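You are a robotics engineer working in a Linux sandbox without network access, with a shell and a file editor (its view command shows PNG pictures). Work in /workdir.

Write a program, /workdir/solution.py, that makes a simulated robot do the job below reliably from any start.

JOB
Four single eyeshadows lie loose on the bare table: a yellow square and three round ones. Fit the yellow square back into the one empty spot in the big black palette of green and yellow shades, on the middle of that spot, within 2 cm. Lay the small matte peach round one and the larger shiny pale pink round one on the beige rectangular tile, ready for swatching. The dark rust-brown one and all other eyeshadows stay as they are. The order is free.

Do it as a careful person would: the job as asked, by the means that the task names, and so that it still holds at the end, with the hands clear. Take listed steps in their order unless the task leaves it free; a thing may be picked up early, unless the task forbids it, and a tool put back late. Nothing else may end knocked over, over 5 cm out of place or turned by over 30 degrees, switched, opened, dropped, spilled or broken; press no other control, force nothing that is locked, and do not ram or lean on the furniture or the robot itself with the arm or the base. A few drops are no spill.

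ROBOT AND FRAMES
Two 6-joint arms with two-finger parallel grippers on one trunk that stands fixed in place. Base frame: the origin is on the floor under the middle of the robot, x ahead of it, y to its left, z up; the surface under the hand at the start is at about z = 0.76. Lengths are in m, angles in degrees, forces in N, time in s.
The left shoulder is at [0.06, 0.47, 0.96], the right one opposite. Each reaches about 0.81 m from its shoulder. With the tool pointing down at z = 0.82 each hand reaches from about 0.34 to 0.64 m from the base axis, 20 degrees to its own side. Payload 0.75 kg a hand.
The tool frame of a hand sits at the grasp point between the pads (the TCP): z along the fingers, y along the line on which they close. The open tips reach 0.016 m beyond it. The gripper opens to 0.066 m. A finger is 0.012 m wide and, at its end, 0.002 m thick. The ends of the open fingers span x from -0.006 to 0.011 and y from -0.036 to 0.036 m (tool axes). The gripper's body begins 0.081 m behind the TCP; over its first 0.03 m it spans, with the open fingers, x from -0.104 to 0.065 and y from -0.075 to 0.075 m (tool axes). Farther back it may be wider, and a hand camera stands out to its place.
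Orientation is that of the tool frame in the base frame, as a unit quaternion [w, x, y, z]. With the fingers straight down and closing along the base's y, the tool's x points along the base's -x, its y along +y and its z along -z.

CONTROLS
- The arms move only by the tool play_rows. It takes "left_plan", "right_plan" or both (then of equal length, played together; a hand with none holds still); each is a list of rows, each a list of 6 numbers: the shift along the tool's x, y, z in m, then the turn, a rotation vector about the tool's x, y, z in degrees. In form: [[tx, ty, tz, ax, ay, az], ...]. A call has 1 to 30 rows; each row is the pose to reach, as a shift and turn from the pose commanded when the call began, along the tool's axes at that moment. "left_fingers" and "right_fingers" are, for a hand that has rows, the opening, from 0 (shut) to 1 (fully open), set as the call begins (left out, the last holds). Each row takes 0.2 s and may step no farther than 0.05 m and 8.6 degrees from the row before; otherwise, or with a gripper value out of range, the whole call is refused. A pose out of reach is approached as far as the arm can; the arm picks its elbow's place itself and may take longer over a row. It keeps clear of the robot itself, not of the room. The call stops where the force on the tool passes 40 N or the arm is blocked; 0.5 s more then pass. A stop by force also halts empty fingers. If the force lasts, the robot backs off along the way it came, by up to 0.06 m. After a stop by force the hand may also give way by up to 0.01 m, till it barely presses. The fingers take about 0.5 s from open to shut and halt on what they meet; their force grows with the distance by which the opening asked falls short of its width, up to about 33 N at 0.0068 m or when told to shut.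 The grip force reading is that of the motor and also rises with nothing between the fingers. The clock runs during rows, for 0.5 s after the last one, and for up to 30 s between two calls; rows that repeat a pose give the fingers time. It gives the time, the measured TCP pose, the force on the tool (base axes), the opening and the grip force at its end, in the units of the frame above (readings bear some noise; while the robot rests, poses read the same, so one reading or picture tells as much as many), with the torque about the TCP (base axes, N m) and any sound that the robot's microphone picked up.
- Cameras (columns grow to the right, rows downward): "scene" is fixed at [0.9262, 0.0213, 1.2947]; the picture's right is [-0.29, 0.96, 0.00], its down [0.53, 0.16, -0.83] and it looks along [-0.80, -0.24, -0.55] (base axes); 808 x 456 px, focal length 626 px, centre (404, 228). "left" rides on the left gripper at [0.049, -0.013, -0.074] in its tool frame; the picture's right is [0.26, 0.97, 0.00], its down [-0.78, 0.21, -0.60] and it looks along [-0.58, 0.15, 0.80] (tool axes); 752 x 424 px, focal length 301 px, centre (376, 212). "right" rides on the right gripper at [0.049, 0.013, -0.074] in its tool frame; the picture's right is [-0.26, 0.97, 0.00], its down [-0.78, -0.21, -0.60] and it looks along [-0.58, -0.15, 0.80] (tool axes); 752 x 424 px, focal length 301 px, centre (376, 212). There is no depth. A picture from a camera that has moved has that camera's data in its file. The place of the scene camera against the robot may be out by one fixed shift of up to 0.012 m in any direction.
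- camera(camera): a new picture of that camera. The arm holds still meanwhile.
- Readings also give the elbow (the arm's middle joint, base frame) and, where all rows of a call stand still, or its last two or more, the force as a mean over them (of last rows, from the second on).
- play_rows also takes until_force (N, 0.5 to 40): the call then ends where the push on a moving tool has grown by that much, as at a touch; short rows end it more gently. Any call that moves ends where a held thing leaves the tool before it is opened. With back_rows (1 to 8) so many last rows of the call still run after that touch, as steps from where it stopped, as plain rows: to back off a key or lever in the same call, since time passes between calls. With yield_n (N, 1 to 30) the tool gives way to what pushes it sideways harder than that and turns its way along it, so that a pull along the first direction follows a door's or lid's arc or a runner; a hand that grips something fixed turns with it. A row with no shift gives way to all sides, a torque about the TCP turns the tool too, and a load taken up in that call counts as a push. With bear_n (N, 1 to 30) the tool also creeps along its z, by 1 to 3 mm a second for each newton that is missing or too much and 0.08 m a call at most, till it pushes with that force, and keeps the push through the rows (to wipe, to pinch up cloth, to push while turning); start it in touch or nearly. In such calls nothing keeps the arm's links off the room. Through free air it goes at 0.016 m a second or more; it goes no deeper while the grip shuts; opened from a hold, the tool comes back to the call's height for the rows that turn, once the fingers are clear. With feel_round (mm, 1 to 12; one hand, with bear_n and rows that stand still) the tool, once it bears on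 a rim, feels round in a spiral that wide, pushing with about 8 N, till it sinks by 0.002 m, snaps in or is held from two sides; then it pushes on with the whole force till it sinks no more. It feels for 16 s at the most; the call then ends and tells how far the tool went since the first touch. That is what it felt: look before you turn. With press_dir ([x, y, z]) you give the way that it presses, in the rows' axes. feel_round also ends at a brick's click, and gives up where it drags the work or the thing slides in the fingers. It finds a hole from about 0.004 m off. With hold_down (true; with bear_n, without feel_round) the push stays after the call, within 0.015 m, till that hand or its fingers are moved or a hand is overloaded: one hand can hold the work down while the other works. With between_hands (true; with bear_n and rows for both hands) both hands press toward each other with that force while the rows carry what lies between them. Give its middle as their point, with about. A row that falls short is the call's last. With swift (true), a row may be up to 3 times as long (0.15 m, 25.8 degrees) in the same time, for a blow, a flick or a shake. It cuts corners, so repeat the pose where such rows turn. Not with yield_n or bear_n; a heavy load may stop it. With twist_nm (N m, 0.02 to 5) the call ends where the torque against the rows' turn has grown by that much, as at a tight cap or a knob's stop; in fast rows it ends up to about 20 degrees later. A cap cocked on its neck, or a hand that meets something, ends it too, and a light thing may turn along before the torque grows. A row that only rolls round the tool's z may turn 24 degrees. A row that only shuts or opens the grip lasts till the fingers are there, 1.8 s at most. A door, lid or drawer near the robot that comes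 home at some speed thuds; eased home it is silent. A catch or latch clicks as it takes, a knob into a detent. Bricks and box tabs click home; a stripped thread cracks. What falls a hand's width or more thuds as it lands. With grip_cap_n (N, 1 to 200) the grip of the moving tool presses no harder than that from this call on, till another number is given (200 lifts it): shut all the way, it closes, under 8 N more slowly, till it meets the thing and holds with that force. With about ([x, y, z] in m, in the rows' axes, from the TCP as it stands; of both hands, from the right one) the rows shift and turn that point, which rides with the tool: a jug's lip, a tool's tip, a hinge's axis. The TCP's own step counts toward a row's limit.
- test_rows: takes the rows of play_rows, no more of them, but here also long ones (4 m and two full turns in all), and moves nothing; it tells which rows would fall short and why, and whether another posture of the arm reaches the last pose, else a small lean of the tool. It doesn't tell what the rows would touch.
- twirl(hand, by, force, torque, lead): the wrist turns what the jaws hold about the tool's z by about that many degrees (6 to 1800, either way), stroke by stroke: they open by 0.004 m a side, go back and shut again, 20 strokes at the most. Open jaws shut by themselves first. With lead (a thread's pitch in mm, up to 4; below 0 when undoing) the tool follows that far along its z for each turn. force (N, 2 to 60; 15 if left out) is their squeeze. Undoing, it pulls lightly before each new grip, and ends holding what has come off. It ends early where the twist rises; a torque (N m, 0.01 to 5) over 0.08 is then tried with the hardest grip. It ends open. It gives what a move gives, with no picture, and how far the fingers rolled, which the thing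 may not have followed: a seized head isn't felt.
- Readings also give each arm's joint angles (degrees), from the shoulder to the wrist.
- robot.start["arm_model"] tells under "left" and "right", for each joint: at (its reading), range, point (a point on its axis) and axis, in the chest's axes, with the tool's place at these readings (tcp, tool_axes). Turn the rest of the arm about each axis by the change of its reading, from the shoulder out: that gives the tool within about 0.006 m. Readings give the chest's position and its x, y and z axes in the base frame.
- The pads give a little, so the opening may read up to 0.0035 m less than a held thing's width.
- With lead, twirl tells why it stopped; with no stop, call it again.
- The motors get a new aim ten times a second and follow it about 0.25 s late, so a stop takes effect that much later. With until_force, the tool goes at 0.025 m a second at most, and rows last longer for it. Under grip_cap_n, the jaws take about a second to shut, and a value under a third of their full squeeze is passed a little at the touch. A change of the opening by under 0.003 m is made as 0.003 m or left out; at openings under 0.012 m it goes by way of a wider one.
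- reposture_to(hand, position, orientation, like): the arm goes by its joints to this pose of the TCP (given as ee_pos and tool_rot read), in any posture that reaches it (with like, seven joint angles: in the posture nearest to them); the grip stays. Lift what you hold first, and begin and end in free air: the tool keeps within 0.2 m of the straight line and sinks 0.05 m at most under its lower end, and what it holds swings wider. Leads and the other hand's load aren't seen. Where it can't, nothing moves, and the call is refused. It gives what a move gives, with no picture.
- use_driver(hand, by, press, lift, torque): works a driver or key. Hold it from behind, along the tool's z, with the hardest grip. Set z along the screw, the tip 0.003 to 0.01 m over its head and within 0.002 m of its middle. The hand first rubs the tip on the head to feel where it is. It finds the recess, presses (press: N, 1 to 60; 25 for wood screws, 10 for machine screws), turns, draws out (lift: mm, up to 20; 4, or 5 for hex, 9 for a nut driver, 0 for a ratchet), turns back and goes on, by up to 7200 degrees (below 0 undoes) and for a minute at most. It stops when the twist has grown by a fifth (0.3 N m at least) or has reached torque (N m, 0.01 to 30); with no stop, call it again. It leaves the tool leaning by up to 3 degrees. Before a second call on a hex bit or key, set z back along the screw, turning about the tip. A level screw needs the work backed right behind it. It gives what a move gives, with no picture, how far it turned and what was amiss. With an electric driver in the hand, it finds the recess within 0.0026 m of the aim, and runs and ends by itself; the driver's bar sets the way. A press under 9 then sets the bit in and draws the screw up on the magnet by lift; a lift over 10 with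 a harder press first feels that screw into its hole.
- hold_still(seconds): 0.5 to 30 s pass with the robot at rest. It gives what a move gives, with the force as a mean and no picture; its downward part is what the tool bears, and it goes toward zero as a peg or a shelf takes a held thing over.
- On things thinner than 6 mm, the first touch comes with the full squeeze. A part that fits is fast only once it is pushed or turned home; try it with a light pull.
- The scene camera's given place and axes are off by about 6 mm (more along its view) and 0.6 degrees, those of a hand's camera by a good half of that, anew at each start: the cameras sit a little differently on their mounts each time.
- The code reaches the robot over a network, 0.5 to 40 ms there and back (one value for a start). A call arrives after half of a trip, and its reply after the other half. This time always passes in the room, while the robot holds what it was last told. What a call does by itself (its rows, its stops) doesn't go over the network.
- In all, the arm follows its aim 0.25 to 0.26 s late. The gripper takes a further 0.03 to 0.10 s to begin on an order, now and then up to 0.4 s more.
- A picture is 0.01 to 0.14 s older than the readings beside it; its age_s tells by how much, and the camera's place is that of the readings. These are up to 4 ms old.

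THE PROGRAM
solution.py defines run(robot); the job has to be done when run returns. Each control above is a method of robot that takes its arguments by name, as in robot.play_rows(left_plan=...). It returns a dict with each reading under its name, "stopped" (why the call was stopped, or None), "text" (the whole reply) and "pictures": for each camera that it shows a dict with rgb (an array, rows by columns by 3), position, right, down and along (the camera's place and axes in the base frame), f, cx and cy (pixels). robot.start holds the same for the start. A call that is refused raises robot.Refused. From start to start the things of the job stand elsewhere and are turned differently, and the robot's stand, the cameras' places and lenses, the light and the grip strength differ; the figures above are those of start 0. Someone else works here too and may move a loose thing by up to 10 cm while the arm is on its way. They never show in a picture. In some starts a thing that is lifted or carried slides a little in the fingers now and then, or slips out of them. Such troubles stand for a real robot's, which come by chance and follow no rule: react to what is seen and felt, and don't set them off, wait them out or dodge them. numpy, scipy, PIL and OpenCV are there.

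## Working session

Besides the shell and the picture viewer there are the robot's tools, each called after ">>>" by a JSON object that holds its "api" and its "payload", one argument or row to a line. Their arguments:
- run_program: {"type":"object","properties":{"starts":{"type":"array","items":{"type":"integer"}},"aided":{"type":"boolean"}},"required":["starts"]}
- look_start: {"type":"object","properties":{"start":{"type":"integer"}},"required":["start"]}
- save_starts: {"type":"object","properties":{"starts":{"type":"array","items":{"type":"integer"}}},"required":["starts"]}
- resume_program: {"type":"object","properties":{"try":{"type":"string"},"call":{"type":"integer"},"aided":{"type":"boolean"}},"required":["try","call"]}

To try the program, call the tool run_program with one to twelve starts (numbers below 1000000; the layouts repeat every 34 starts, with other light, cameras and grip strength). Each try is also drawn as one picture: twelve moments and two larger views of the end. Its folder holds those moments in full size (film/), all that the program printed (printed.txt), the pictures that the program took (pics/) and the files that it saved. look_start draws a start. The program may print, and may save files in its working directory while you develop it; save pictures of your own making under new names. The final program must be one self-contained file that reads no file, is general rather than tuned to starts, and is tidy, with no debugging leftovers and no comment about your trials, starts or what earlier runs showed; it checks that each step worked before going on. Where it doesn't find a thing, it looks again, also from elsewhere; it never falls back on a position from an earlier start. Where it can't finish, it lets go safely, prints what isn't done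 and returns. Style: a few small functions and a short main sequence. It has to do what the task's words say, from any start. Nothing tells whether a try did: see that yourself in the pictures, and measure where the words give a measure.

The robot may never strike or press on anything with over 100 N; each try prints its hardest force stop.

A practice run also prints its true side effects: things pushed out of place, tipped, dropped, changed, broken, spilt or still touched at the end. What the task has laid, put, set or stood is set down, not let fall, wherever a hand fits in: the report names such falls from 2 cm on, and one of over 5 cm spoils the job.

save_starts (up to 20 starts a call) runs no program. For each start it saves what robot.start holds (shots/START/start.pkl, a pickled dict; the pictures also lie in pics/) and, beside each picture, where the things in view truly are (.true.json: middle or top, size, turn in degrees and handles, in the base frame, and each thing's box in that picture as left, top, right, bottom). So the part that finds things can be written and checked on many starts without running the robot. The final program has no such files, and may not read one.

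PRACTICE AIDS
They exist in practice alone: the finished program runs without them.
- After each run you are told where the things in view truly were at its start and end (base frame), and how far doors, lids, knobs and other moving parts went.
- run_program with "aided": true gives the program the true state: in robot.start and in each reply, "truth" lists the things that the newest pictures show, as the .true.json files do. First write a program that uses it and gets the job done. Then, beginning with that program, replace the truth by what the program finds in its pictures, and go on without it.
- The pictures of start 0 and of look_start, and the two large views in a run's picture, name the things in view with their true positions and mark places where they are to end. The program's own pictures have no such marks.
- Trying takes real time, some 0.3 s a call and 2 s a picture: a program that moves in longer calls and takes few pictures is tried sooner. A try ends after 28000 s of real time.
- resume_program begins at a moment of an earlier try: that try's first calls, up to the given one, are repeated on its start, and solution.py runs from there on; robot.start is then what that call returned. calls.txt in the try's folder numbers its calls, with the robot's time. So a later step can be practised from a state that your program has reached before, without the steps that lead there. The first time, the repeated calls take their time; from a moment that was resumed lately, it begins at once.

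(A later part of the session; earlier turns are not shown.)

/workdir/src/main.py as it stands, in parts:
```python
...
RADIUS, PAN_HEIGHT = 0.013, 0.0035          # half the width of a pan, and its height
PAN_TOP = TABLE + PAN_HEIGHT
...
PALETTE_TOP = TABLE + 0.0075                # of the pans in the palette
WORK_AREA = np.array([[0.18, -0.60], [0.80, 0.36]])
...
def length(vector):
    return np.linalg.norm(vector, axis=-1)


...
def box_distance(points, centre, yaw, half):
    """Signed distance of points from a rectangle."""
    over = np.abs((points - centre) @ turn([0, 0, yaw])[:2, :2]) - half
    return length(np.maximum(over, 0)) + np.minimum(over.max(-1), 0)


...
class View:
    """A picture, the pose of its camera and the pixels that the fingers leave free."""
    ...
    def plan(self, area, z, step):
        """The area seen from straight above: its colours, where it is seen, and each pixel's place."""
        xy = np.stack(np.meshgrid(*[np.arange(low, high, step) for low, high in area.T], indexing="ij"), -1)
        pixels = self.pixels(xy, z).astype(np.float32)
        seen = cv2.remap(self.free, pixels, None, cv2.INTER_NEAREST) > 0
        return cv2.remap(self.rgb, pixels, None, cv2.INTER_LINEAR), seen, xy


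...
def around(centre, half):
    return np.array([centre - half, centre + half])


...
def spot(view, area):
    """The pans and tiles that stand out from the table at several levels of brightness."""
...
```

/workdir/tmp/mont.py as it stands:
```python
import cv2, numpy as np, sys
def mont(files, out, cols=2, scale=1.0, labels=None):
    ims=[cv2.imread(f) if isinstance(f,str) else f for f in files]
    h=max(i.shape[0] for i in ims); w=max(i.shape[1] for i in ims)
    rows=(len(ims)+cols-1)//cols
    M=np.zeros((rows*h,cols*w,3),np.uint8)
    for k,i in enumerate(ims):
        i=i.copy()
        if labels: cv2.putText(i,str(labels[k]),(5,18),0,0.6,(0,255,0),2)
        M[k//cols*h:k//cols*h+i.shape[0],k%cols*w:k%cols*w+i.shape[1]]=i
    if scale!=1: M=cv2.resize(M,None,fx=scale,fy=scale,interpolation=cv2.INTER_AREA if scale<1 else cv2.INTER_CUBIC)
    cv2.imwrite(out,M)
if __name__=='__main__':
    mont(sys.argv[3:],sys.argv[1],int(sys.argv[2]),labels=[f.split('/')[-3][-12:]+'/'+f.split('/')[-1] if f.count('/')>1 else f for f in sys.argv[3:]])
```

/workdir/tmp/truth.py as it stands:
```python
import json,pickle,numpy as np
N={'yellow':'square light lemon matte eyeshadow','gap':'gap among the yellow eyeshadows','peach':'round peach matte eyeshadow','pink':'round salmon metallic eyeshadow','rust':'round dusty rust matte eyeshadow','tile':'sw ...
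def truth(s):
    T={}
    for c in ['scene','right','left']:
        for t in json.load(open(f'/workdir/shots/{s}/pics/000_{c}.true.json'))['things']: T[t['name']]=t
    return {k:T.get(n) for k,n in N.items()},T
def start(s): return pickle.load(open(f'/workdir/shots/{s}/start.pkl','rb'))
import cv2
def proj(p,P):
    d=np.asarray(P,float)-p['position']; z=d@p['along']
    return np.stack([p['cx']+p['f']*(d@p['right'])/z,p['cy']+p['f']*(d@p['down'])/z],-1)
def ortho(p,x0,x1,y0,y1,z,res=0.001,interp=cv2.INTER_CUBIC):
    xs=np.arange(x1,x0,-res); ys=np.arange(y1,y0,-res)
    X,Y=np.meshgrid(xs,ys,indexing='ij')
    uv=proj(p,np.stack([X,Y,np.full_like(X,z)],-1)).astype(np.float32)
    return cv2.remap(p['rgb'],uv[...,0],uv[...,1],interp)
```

View /workdir/start0/pics/000_scene.png

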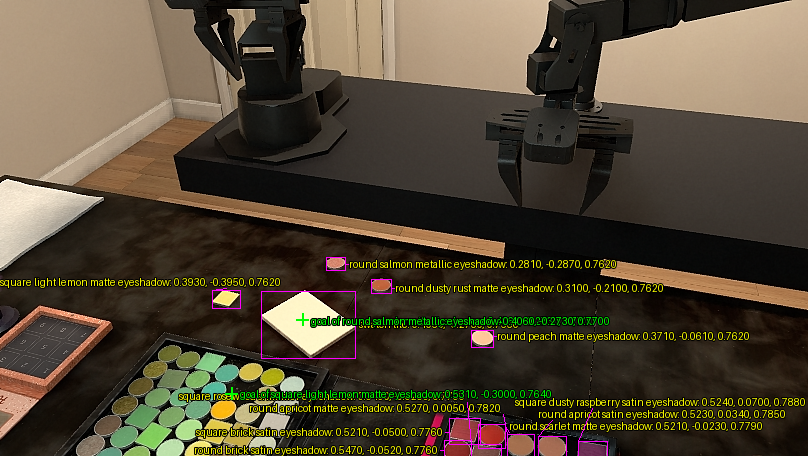

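```bash
cd /workdir && python tmp/mont.py tmp/a.png 2 runs/004_start1/pics/013_right.png runs/004_start2/pics/013_right.png runs/004_start3/pics/006_right.png runs/004_start1/pics/008_right.png shots/5/pics/000_scene.png shots/22/pics/000_scene.png && ls runs/003_start0/pics; python - <<'E'
import sys; sys.path[:0]=['tmp']
from truth import *
for s in range(34):
    T,A=truth(s)
    f=lambda k:('%6.3f %6.3f'%tuple(T[k]['centre'][:2]) if T[k] else '   -      -  ')
    print(s,'gap',T['gap']['top'][:2],'ye',f('yellow'),'pe',f('peach'),'pi',f('pink'),'ti',f('tile'),T['tile'] and T['tile']['yaw'])
E
```

```text
000_left.json
000_left.png
000_right.json
000_right.png
000_scene.json
000_scene.png
002_right.json
002_right.png
004_right.json
004_right.png
006_right.json
006_right.png
009_right.json
009_right.png
011_right.json
011_right.png
013_right.json
013_right.png
015_right.json
015_right.png
017_right.json
017_right.png
068_right.json
068_right.png
070_right.json
070_right.png
073_right.json
073_right.png
075_right.json
075_right.png
078_right.json
078_right.png
080_right.json
080_right.png
081_scene.json
081_scene.png
083_right.json
083_right.png
084_scene.json
084_scene.png
0 gap [0.531, -0.3] ye  0.393 -0.395 pe  0.371 -0.061 pi  0.281 -0.287 ti  0.406 -0.273 152.0
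1 gap [0.531, -0.3] ye  0.298 -0.391 pe  0.460  0.034 pi  0.380 -0.315 ti  0.310 -0.101 27.0
2 gap [0.531, -0.3] ye  0.389 -0.237 pe  0.283 -0.090 pi  0.274 -0.293 ti  0.378 -0.051 174.0
3 gap [0.531, -0.3] ye  0.303 -0.309 pe  0.299 -0.078 pi  0.334 -0.369 ti  0.402 -0.124 -130.0
4 gap [0.531, -0.3] ye  0.329 -0.374 pe  0.351 -0.019 pi  0.304 -0.283 ti  0.376 -0.155 -161.0
5 gap [0.531, -0.2] ye  0.311 -0.178 pe  0.404  0.188 pi  0.440 -0.169 ti  0.379  0.063 16.0
6 gap [0.531, -0.3] ye  0.351 -0.363 pe  0.326  0.023 pi  0.374 -0.244 ti  0.316 -0.068 173.0
7 gap [0.531, -0.3] ye  0.434 -0.321 pe  0.427  0.003 pi  0.440 -0.139 ti  0.322 -0.114 -78.0
8 gap [0.531, -0.3] ye  0.335 -0.287 pe  0.439 -0.039 pi  0.315 -0.157 ti  0.389 -0.217 101.0
9 gap [0.531, -0.3] ye  0.346 -0.298 pe  0.459 -0.084 pi  0.374 -0.356 ti  0.305 -0.141 65.0
10 gap [0.531, -0.3] ye  0.267 -0.309 pe  0.270 -0.071 pi  0.464 -0.121 ti  0.377 -0.128 -20.0
11 gap [0.531, -0.3] ye  0.380 -0.438 pe  0.334  0.005 pi  0.356 -0.284 ti  0.327 -0.119 -95.0
12 gap [0.531, -0.3] ye  0.341 -0.268 pe  0.393  0.078 pi  0.373 -0.354 ti  0.367 -0.135 -134.0
13 gap [0.531, -0.3] ye  0.359 -0.311 pe  0.375 -0.009 pi  0.410 -0.385 ti  0.412 -0.204 -13.0
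14 gap [0.531, -0.2] ye  0.300 -0.142 pe  0.445  0.037 pi  0.365 -0.113 ti  0.366 -0.034 180.0
15 gap [0.531, -0.3] ye  0.364 -0.297 pe  0.353 -0.010 pi  0.362 -0.257 ti  0.334 -0.129 -166.0
16 gap [0.531, -0.3] ye  0.311 -0.297 pe  0.331 -0.073 pi  0.387 -0.214 ti  0.407 -0.068 165.0
17 gap [0.531, -0.3] ye  0.404 -0.222 pe  0.338 -0.044 pi  0.288 -0.276 ti  0.301 -0.131 146.0
18 gap [0.531, -0.3] ye  0.364 -0.228 pe  0.414  0.023 pi  0.358 -0.319 ti  0.315 -0.112 -120.0
19 gap [0.531, -0.3] ye  0.404 -0.248 pe  0.300  0.038 pi  0.405 -0.383 ti  0.311 -0.093 61.0
20 gap [0.531, -0.3] ye  0.295 -0.336 pe  0.458  0.008 pi  0.391 -0.239 ti  0.294 -0.110 88.0
21 gap [0.531, -0.3] ye  0.306 -0.295 pe  0.276  0.013 pi  0.339 -0.275 ti  0.421 -0.012 -171.0
22 gap [0.581, -0.3] ye  0.403 -0.238 pe  0.469  0.071 pi  0.391 -0.278 ti  0.348 -0.141 111.0
23 gap [0.531, -0.3] ye  0.435 -0.243 pe  0.453  0.049 pi  0.338 -0.325 ti  0.327 -0.062 57.0
24 gap [0.531, -0.3] ye  0.416 -0.405 pe  0.325  0.056 pi  0.381 -0.252 ti  0.418 -0.124 -176.0
25 gap [0.531, -0.3] ye  0.395 -0.397 pe  0.360  0.077 pi  0.386 -0.303 ti  0.329 -0.132 95.0
26 gap [0.531, -0.3] ye  0.401 -0.382 pe  0.448 -0.054 pi  0.363 -0.212 ti  0.282 -0.128 -79.0
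27 gap [0.531, -0.3] ye  0.269 -0.304 pe  0.321  0.011 pi  0.313 -0.177 ti  0.310 -0.092 -38.0
28 gap [0.531, -0.3] ye  0.375 -0.370 pe  0.403 -0.070 pi  0.449 -0.248 ti  0.335 -0.021 14.0
29 gap [0.531, -0.3] ye  0.358 -0.386 pe  0.310  0.034 pi  0.421 -0.285 ti  0.410 -0.135 -11.0
30 gap [0.531, -0.3] ye  0.325 -0.271 pe  0.307 -0.020 pi  0.391 -0.383 ti  0.385 -0.187 27.0
31 gap [0.531, -0.3] ye  0.320 -0.290 pe  0.453  0.053 pi  0.372 -0.386 ti  0.365 -0.133 -63.0
32 gap [0.531, -0.3] ye  0.441 -0.332 pe  0.311 -0.115 pi  0.292 -0.165 ti  0.388 -0.231 -58.0
33 gap [0.531, -0.3] ye  0.345 -0.290 pe  0.354 -0.080 pi  0.446 -0.266 ti  0.430 -0.084 15.0
```

View /workdir/tmp/a.png

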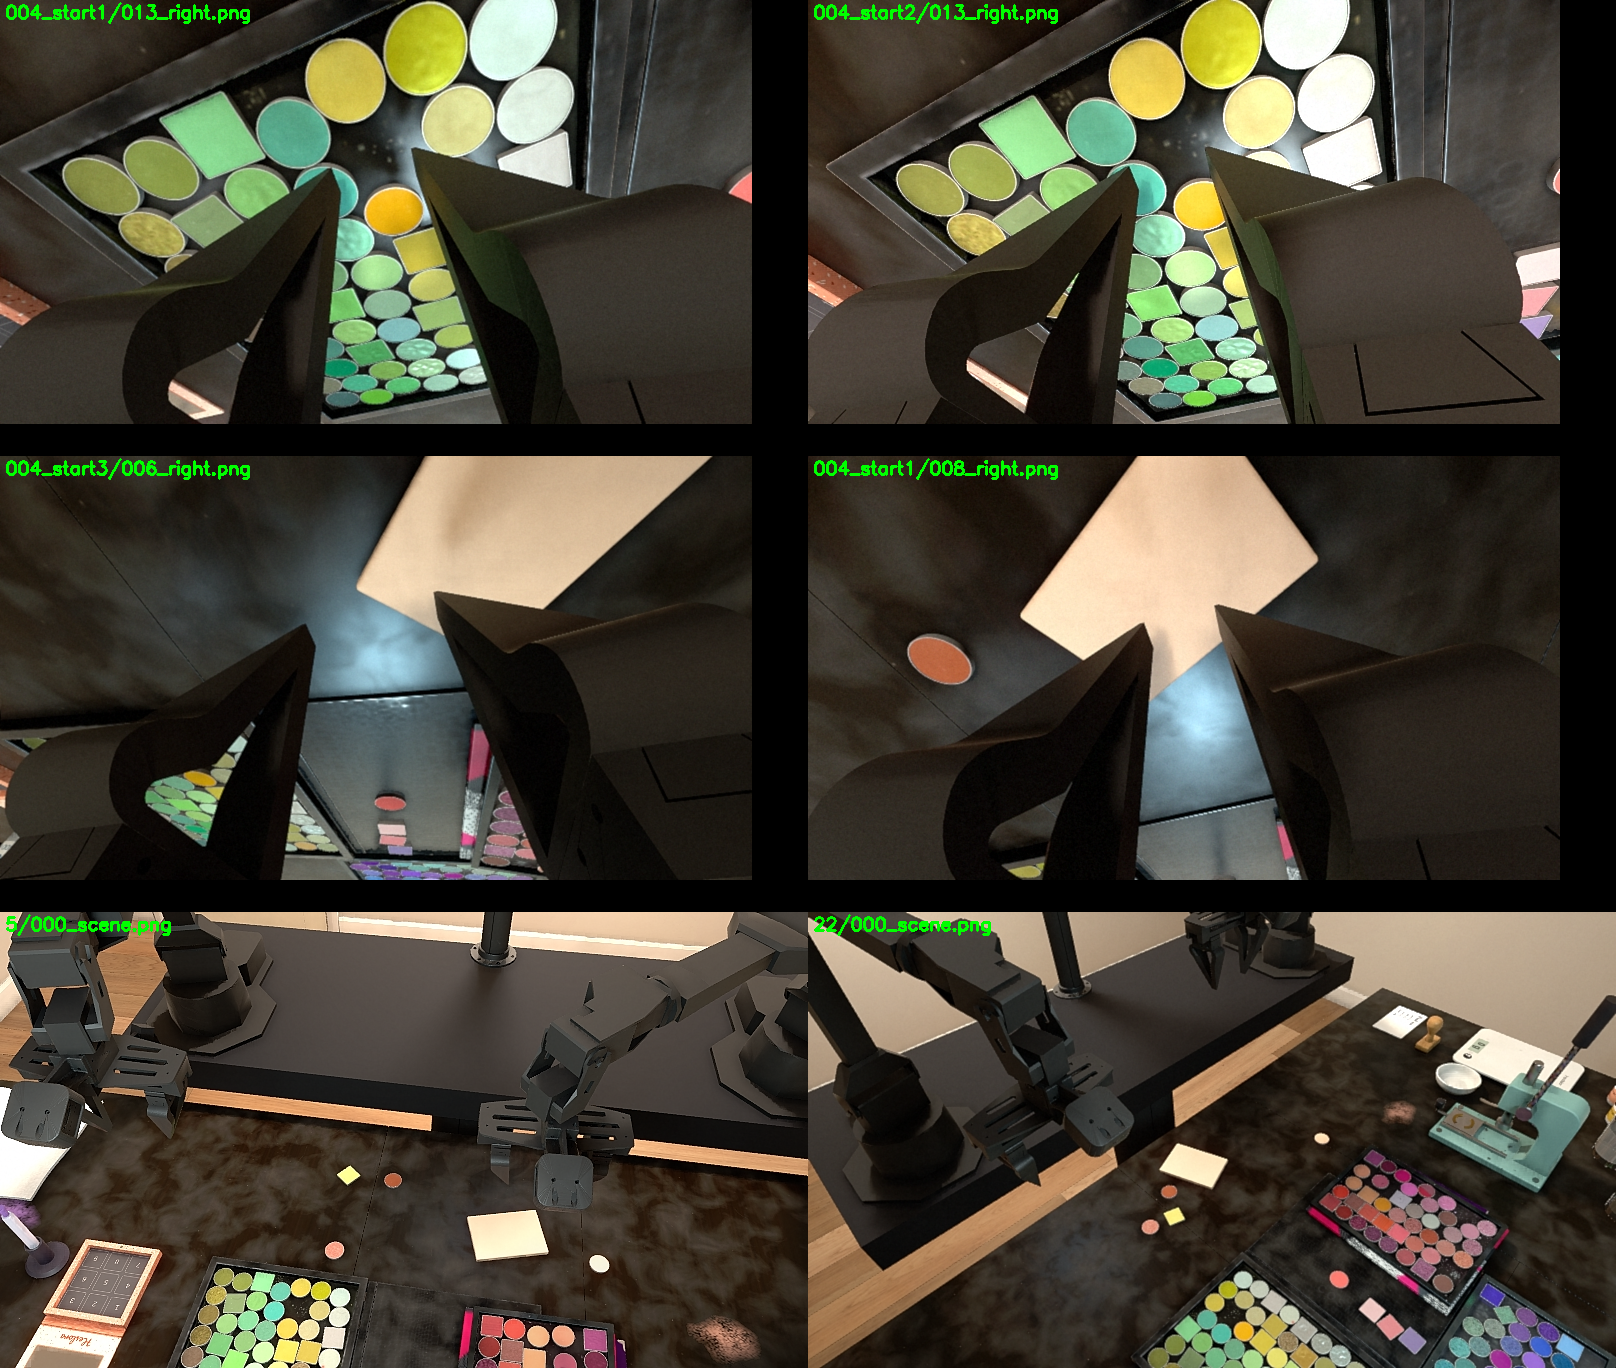

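```bash
cd /workdir && cat > tmp/t2.py <<'E'
import sys,time; sys.path[:0]=['/workdir/tmp','/workdir/src']
from truth import *
from main import *
np.set_printoptions(precision=2,suppress=True,linewidth=200)
C=np.array([(0.503,-0.298),(0.503,-0.272),(0.513,-0.323),(0.540,-0.323),(0.559,-0.300),(0.556,-0.273),(0.530,-0.267)])
G=np.stack(np.meshgrid(np.arange(.525,.537,.0002),np.arange(-.301,-.289,.0002)),-1).reshape(-1,2)
for yaw in range(-90,90,6):
    a=np.radians(yaw)
    d=box_distance(C[None]-G[:,None],0,a,RADIUS).min(1)-RADIUS
    f=box_distance(C[None]-G[:,None],0,a,np.array([.005,RADIUS+.0028])).min(1)-RADIUS
    m=np.minimum(d,f)
    print(yaw,'pan %.1f'%(d.max()*1e3),G[d.argmax()]*1e3,'with fingers %.1f'%(m.max()*1e3),G[m.argmax()]*1e3)
for s in range(40):
    d=start(s); T,A=truth(s); v=View(d['pictures']['scene'])
    gx=T['gap']['top'][0]; area=WORK_AREA.copy(); area[1,0]=gx-0.02
    th=spot(v,area); o=''
    for k in ('rust','pink','peach'):
        if T[k] is None: continue
        c=[t for t in th if t.kind=='round' and length(t.xy-T[k]['centre'][:2])<.03]
        if c:
            c=min(c,key=lambda t:length(t.xy-T[k]['centre'][:2]))
            rgb=np.median(v.plan(around(c.xy,.008),PAN_TOP,.001)[0].reshape(-1,3),0); o+=f'{k} {rgb} '
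    print(s,o)
E
python tmp/t2.py
```

```text
-90 pan 2.0 [ 531. -295.] with fingers -0.7 [ 531.2 -292.4]
-84 pan 1.7 [ 530.6 -295.2] with fingers -0.5 [ 531.  -292.6]
-78 pan 1.2 [ 530.2 -295.2] with fingers -0.4 [ 531. -293.]
-72 pan 0.3 [ 530.2 -296.6] with fingers -1.0 [ 530.8 -293.6]
-66 pan -0.6 [ 529.6 -295.2] with fingers -1.1 [ 531. -299.]
-60 pan -1.6 [ 529.8 -295.4] with fingers -1.8 [ 530.2 -296.8]
-54 pan -2.4 [ 530.4 -295.4] with fingers -2.4 [ 530.4 -295.4]
-48 pan -2.8 [ 531.  -295.4] with fingers -2.8 [ 531.  -295.4]
-42 pan -2.7 [ 531.6 -295.8] with fingers -2.7 [ 531.6 -295.8]
-36 pan -2.5 [ 531.8 -295.6] with fingers -2.5 [ 531.8 -295.6]
-30 pan -2.2 [ 531.4 -295. ] with fingers -2.2 [ 531.4 -295. ]
-24 pan -1.5 [ 531.4 -294.4] with fingers -1.5 [ 531.2 -294.6]
-18 pan -0.6 [ 531.  -294.2] with fingers -1.0 [ 534.2 -294.8]
-12 pan 0.4 [ 530.8 -294.2] with fingers -0.8 [ 533.  -295.6]
-6 pan 1.3 [ 531.2 -294.6] with fingers -0.1 [ 529.4 -295.8]
0 pan 2.0 [ 531. -295.] with fingers -0.1 [ 529.  -295.8]
6 pan 1.7 [ 530.6 -295.2] with fingers -0.3 [ 529.  -295.8]
12 pan 1.2 [ 530.2 -295.2] with fingers -0.3 [ 529.  -296.2]
18 pan 0.3 [ 530.2 -296.6] with fingers -0.3 [ 529.6 -296.4]
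24 pan -0.6 [ 529.6 -295.2] with fingers -0.7 [ 529.8 -296. ]
30 pan -1.6 [ 529.8 -295.4] with fingers -1.6 [ 529.8 -295.4]
36 pan -2.4 [ 530.4 -295.4] with fingers -2.4 [ 530.4 -295.4]
42 pan -2.8 [ 531.  -295.4] with fingers -2.8 [ 531.  -295.4]
48 pan -2.7 [ 531.6 -295.8] with fingers -2.7 [ 531.6 -295.8]
54 pan -2.5 [ 531.8 -295.6] with fingers -2.5 [ 531.8 -295.6]
60 pan -2.2 [ 531.4 -295. ] with fingers -2.2 [ 531.4 -295. ]
66 pan -1.5 [ 531.4 -294.4] with fingers -1.5 [ 531.4 -294.4]
72 pan -0.6 [ 531.  -294.2] with fingers -0.7 [ 531.2 -294. ]
78 pan 0.4 [ 530.8 -294.2] with fingers -0.6 [ 531.6 -293.4]
84 pan 1.3 [ 531.2 -294.6] with fingers -0.7 [ 531.4 -292.6]
0 rust [193.03 101.27  62.03] pink [213.37 135.37 110.87] peach [254.71 198.22 154.38] 
1 rust [192.06 102.3   65.89] pink [218.47 141.18 121.65] peach [204.36 158.39 133.  ] 
2 rust [173.48  92.87  59.36] pink [201.53 131.69 112.53] peach [239.8  184.86 147.38] 
3 rust [201.5  108.68  68.12] pink [224.75 146.73 123.91] peach [254.25 206.66 163.45] 
4 rust [189.77  99.64  62.81] pink [213.53 135.4  112.78] peach [223.02 166.6  131.28] 
5 pink [250.74 163.6  137.29] peach [247.84 243.08 221.83] 
6 rust [154.75  88.56  58.  ] pink [189.49 133.27 118.59] peach [173.26 142.45 119.53] 
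7 pink [207.65 132.33 112.61] peach [253.81 207.15 167.05] 
8 rust [196.35 103.91  65.75] pink [204.08 129.06 108.25] peach [212.08 161.06 131.08] 
9 rust [184.78  93.59  57.85] pink [231.67 144.38 119.5 ] peach [240.06 178.58 141.75] 
10 rust [174.31  91.09  58.38] pink [194.85 124.74 108.14] peach [234.85 175.25 142.07] 
11 pink [254.69 254.44 250.67] peach [207.91 160.24 126.72] 
12 pink [239.46 169.78 147.13] peach [239.2  206.38 171.8 ] 
13 rust [198.66 103.01  64.16] pink [237.25 150.42 124.7 ] peach [231.14 172.11 136.25] 
14 pink [226.8  158.37 140.12] peach [254.56 225.25 180.45] 
15 rust [183.59  97.82  62.75] pink [213.94 138.4  117.47] peach [231.94 175.71 141.24] 
16 rust [220.48 114.12  72.03] pink [248.11 215.67 192.43] peach [254.37 207.6  163.17] 
17 rust [172.38  92.38  60.12] pink [212.64 141.16 122.79] peach [204.45 156.99 129.34] 
18 rust [238.21 132.34  90.57] pink [246.2  179.36 158.64] peach [244.44 227.77 196.38] 
19 rust [218.47 113.55  71.91] pink [255.   254.42 249.9 ] peach [253.03 186.42 146.42] 
20 rust [170.19  90.7   58.98] pink [209.35 136.94 118.48] peach [241.29 189.08 155.94] 
21 rust [189.4  103.69  66.25] pink [220.07 145.77 123.03] peach [221.41 170.36 136.26] 
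22 rust [194.44 103.84  65.68] pink [227.53 148.22 124.58] peach [254.53 221.54 178.22] 
23 rust [201.88 106.47  67.12] pink [235.62 150.95 125.61] peach [244.75 220.98 180.95] 
24 rust [188.03 104.5   68.03] pink [213.67 143.92 123.5 ] peach [219.37 171.7  138.92] 
25 rust [192.72 101.09  62.89] pink [217.42 140.09 116.2 ] peach [224.88 168.76 132.92] 
26 rust [200.75 108.12  69.71] pink [251.82 236.87 224.15] peach [231.95 181.01 148.86] 
27 rust [182.14  95.5   59.37] pink [201.96 129.02 107.12] peach [210.72 157.19 124.53] 
28 pink [236.81 150.76 125.23] peach [254.11 226.65 184.25] 
29 pink [253.36 141.99 105.71] peach [253.35 163.   115.95] 
30 rust [184.97  96.    59.16] pink [216.93 137.12 112.48] peach [217.24 160.84 126.01] 
31 pink [209.59 133.7  110.38] peach [242.06 197.12 157.81] 
32 rust [175.34  93.69  58.93] pink [185.62 119.64 101.04] peach [246.74 192.43 153.84] 
33 rust [183.8   97.24  61.03] pink [220.81 142.69 119.66] peach [247.37 187.46 148.  ] 
34 rust [201.36 105.94  65.39] pink [250.83 230.21 209.54] peach [254.41 202.14 158.24] 
35 rust [191.2  101.59  65.95] pink [228.77 149.03 127.58] peach [218.7  168.19 139.32] 
36 rust [191.12 102.25  64.88] pink [218.72 143.87 121.78] peach [253.52 211.62 169.6 ] 
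37 rust [185.7   99.49  63.17] pink [231.75 150.69 127.97] peach [230.55 175.81 141.83] 
38 rust [158.93  84.76  52.72] pink [189.36 122.98 102.23] peach [200.07 153.67 121.15] 
39 rust [133.91  67.77  39.  ] pink [205.68 130.36 107.81] peach [254.81 231.44 187.75] 
```

```bash
cd /workdir && cat > tmp/t3.py <<'E'
import sys,time; sys.path[:0]=['/workdir/tmp','/workdir/src']
from truth import *
from main import *
from mont import mont
np.set_printoptions(precision=1,suppress=True,linewidth=200)
def disc(n): return cv2.getStructuringElement(cv2.MORPH_ELLIPSE,(n,n))
def powder(rgb): return rgb[...,:2].max(-1)-0.8*rgb[...,2]
ims=[]
for s in range(40):
    d=start(s); T,A=truth(s); v=View(d['pictures']['scene'])
    rgb,seen,xy=v.plan(WORK_AREA,PALETTE_TOP,.002)
    red,green,blue=np.moveaxis(rgb,-1,0)
    m=(seen&(green>0.75*red)&(green-0.5*(red+blue)>15)&(green>blue)&(green>1.45*np.minimum(red,blue))).astype(np.uint8)
    m=cv2.morphologyEx(m,cv2.MORPH_OPEN,disc(5))
    n,l=cv2.connectedComponents(cv2.dilate(m,disc(9)))
    m2=m*(l==np.bincount(l[m>0]).argmax())
    f=cv2.morphologyEx(m2,cv2.MORPH_CLOSE,disc(31))
    front=xy[f>0][:,0].min()
    p=cv2.filter2D(powder(rgb)+100*~seen,-1,disc(13)/disc(13).sum())
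    p[cv2.erode(f,disc(13))==0]=999
    g=xy.reshape(-1,2)[p.argmin()]
    th=[t for t in spot(v,WORK_AREA) if t.xy[0]<front]
    print(s,'front %.0f'%((front-T['gap']['top'][0])*1e3),'gap',(g-T['gap']['top'][:2]-[0,.005])*1e3,'%.0f'%p.min(),''.join(t.kind[0] for t in th))
    im=rgb.astype(np.uint8)[...,::-1].copy()
    cv2.drawContours(im,cv2.findContours(f,0,1)[0],-1,(255,0,255),1); i,j=np.unravel_index(p.argmin(),p.shape); cv2.circle(im,(int(j),int(i)),3,(0,0,255),-1)
    ims.append(im[110:290,50:250])
mont(ims,'tmp/a.png',8,labels=range(40))
E
python tmp/t3.py
```

```text
0 front -47 gap [-7.  3.] 14 rstrr
1 front -33 gap [  7. -11.] 12 rrstr
2 front -43 gap [ -3. -13.] 12 strrr
3 front -53 gap [-13.   1.] 11 rtrsr
4 front -57 gap [-19. -13.] 15 rrrts
5 front -53 gap [-15.  -9.] 22 rrtsr
6 front -39 gap [-1.  3.] 9 rrrts
7 front -29 gap [ 11. -15.] 13 srr
8 front -29 gap [ 11. -15.] 15 rrrts
9 front -41 gap [-1. 11.] 17 rrsrt
10 front -39 gap [-1.  3.] 13 rrtrs
11 front -53 gap [-15.  -3.] 24 rtsrr
12 front -45 gap [-5.  5.] 19 rrstr
13 front -39 gap [-1. -5.] 18 rrtsr
14 front -23 gap [19.  9.] 20 rrsrt
15 front -39 gap [  1. -17.] 12 rrrst
16 front -31 gap [  9. -23.] 55 rtrsr
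17 front -41 gap [-3. -7.] 11 rsrtr
18 front -41 gap [ -3. -19.] 20 rrrst
19 front -49 gap [ 19. -37.] 52 rrtsr
20 front -49 gap [-9. -1.] 13 trrrs
21 front -55 gap [-15.  -1.] 12 trrrs
22 front -37 gap [ 3. -9.] 15 rsrrt
23 front -39 gap [  1. -17.] 17 rsrtr
24 front -37 gap [  3. -11.] 13 rrtrs
25 front -51 gap [-13.  -1.] 14 rsrrt
26 front -27 gap [ 11. -21.] 46 rtrsr
27 front -35 gap [ 5. -1.] 15 rrrts
28 front -49 gap [-9. -9.] 19 rrts
29 front -39 gap [ -3. -13.] 37 rrtrs
30 front -27 gap [ 13. -21.] 15 rsrrt
31 front -41 gap [-1. -3.] 13 rrrst
32 front -35 gap [ 5. -9.] 13 rrrst
33 front -61 gap [-23.   1.] 13 rrsrt
34 front -21 gap [ 17. -27.] 51 rrrst
35 front -49 gap [-7.  3.] 16 rrrts
36 front -53 gap [-13.   3.] 14 tsrrr
37 front -45 gap [-7.  1.] 12 rtrrs
38 front -39 gap [ 1. -3.] 11 rtrrs
39 front -43 gap [-5.  1.] 16 rrtsr
```

View /workdir/tmp/a.png

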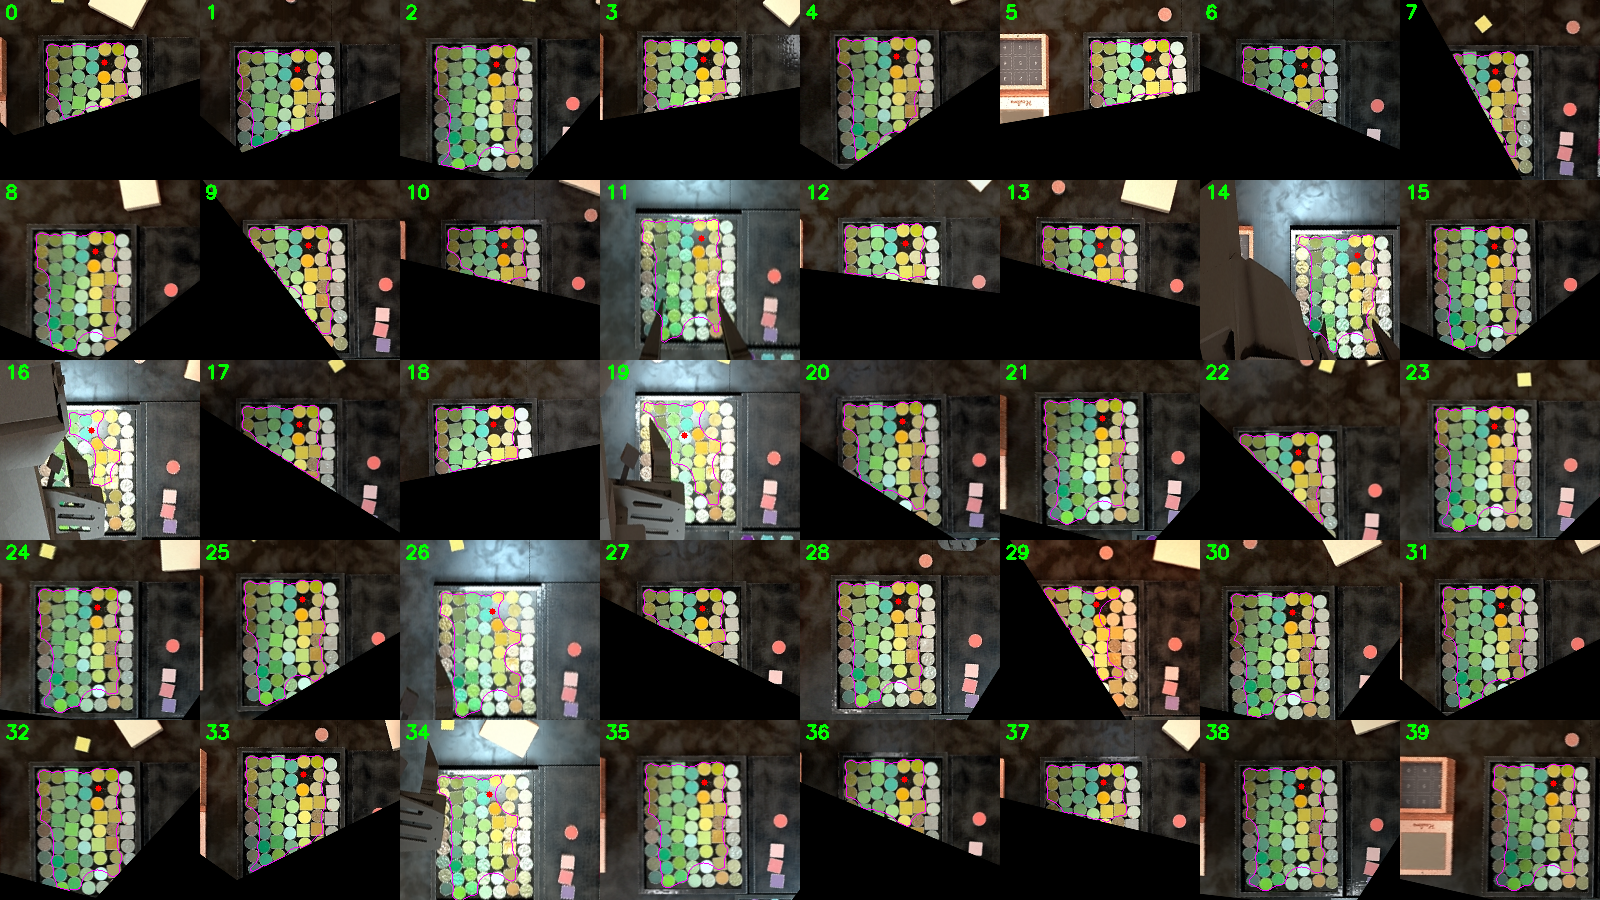

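```bash
cd /workdir && python - <<'E'
import sys; sys.path[:0]=['tmp','src']
from truth import *
from main import *
np.set_printoptions(precision=2,suppress=True,linewidth=200)
class R: pass
for s in range(34):
    d=start(s); p=d['pictures']['scene']
    print(s,np.array(p['position']),np.array(p['along']),'L',np.array(d['left_ee_pos']),'R',np.array(d['right_ee_pos']))
print(d['arm_model']['right']['range'])
E
python tmp/mont.py tmp/a.png 2 shots/{11,14,16,19,7,26}/pics/000_scene.png
```

```text
0 [0.93 0.02 1.29] [-0.8  -0.24 -0.55] L [ 0.29 -0.01  0.92] R [ 0.28 -0.38  1.03]
1 [0.92 0.1  1.32] [-0.77 -0.29 -0.57] L [ 0.29 -0.03  0.92] R [ 0.29 -0.4   1.05]
2 [0.71 0.32 1.33] [-0.54 -0.62 -0.56] L [ 0.29 -0.03  0.92] R [ 0.34 -0.39  0.99]
3 [ 0.93 -0.1   1.39] [-0.75 -0.13 -0.65] L [ 0.29 -0.03  0.94] R [ 0.31 -0.44  1.03]
4 [0.73 0.15 1.48] [-0.57 -0.39 -0.72] L [ 0.29 -0.04  0.92] R [ 0.31 -0.37  0.99]
5 [ 0.83 -0.01  1.49] [-0.65 -0.11 -0.75] L [0.41 0.07 0.94] R [ 0.47 -0.35  1.02]
6 [ 0.72 -0.35  1.54] [-0.51  0.22 -0.83] L [ 0.29 -0.04  0.96] R [ 0.29 -0.37  1.03]
7 [ 0.61 -0.61  1.43] [-0.33  0.6  -0.73] L [0.35 0.04 0.99] R [ 0.37 -0.4   0.99]
8 [0.85 0.25 1.27] [-0.68 -0.53 -0.51] L [ 0.29 -0.02  0.92] R [ 0.3  -0.36  1.04]
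9 [ 0.64 -0.66  1.45] [-0.43  0.55 -0.72] L [ 0.29 -0.03  0.96] R [ 0.32 -0.49  1.03]
10 [ 0.89 -0.34  1.37] [-0.74  0.17 -0.65] L [ 0.29 -0.01  0.92] R [ 0.29 -0.37  0.97]
11 [-0.25 -0.37  1.43] [ 0.7   0.3  -0.64] L [ 0.35 -0.01  0.97] R [ 0.31 -0.34  1.04]
12 [ 0.77 -0.25  1.55] [-0.54  0.07 -0.84] L [0.35 0.01 1.  ] R [ 0.39 -0.41  1.  ]
13 [ 0.97 -0.34  1.3 ] [-0.8   0.2  -0.57] L [ 0.29 -0.01  0.92] R [ 0.36 -0.38  0.96]
14 [-0.11 -0.41  1.45] [ 0.59  0.45 -0.67] L [0.35 0.04 1.  ] R [ 0.43 -0.27  0.99]
15 [0.81 0.26 1.35] [-0.64 -0.5  -0.58] L [ 0.29 -0.03  0.94] R [ 0.38 -0.42  1.03]
16 [-0.04 -0.44  1.53] [ 0.46  0.4  -0.79] L [ 0.29 -0.03  0.92] R [ 0.41 -0.42  0.97]
17 [ 0.75 -0.46  1.45] [-0.55  0.35 -0.76] L [ 0.35 -0.01  0.96] R [ 0.31 -0.35  0.95]
18 [ 0.85 -0.03  1.46] [-0.67 -0.13 -0.73] L [ 0.29 -0.02  0.95] R [ 0.3  -0.37  0.95]
19 [-0.12 -0.41  1.56] [ 0.52  0.37 -0.77] L [ 0.29 -0.04  0.92] R [ 0.32 -0.44  1.04]
20 [ 1.01 -0.58  1.66] [-0.6   0.38 -0.7 ] L [ 0.29 -0.02  0.98] R [ 0.33 -0.38  1.02]
21 [0.72 0.37 1.37] [-0.53 -0.59 -0.6 ] L [ 0.29 -0.01  0.92] R [ 0.28 -0.35  0.99]
22 [ 0.78 -0.53  1.42] [-0.49  0.49 -0.72] L [0.29 0.01 1.05] R [ 0.39 -0.38  1.  ]
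23 [0.69 0.23 1.51] [-0.45 -0.43 -0.78] L [0.29 0.03 1.04] R [ 0.33 -0.35  1.  ]
24 [0.66 0.45 1.38] [-0.47 -0.66 -0.59] L [ 0.29 -0.03  0.92] R [ 0.36 -0.47  0.99]
25 [0.77 0.09 1.55] [-0.54 -0.32 -0.78] L [0.35 0.   0.99] R [ 0.32 -0.38  1.  ]
26 [-0.12 -0.31  1.52] [ 0.62  0.21 -0.76] L [ 0.29 -0.    0.92] R [ 0.38 -0.41  1.03]
27 [ 0.82 -0.44  1.4 ] [-0.64  0.32 -0.7 ] L [ 0.29 -0.01  0.92] R [ 0.31 -0.35  1.04]
28 [0.53 0.24 1.55] [-0.31 -0.49 -0.81] L [ 0.35 -0.01  0.95] R [ 0.42 -0.41  1.04]
29 [ 0.59 -0.64  1.53] [-0.36  0.55 -0.75] L [0.35 0.   0.98] R [ 0.37 -0.46  1.01]
30 [0.65 0.34 1.43] [-0.47 -0.61 -0.64] L [ 0.29 -0.01  0.97] R [ 0.28 -0.38  1.04]
31 [0.8  0.13 1.44] [-0.62 -0.31 -0.72] L [ 0.35 -0.01  0.97] R [ 0.34 -0.44  0.96]
32 [0.72 0.27 1.33] [-0.56 -0.6  -0.57] L [ 0.29 -0.01  0.92] R [ 0.3  -0.45  0.98]
33 [0.9  0.1  1.29] [-0.76 -0.37 -0.54] L [ 0.29 -0.03  0.92] R [ 0.37 -0.37  1.02]
[[-175.0, 175.0], [-104.0, 70.0], [0.0, 0.0], [2.0, 178.0], [-175.0, 175.0], [-105.0, 126.0], [-175.0, 175.0]]
```

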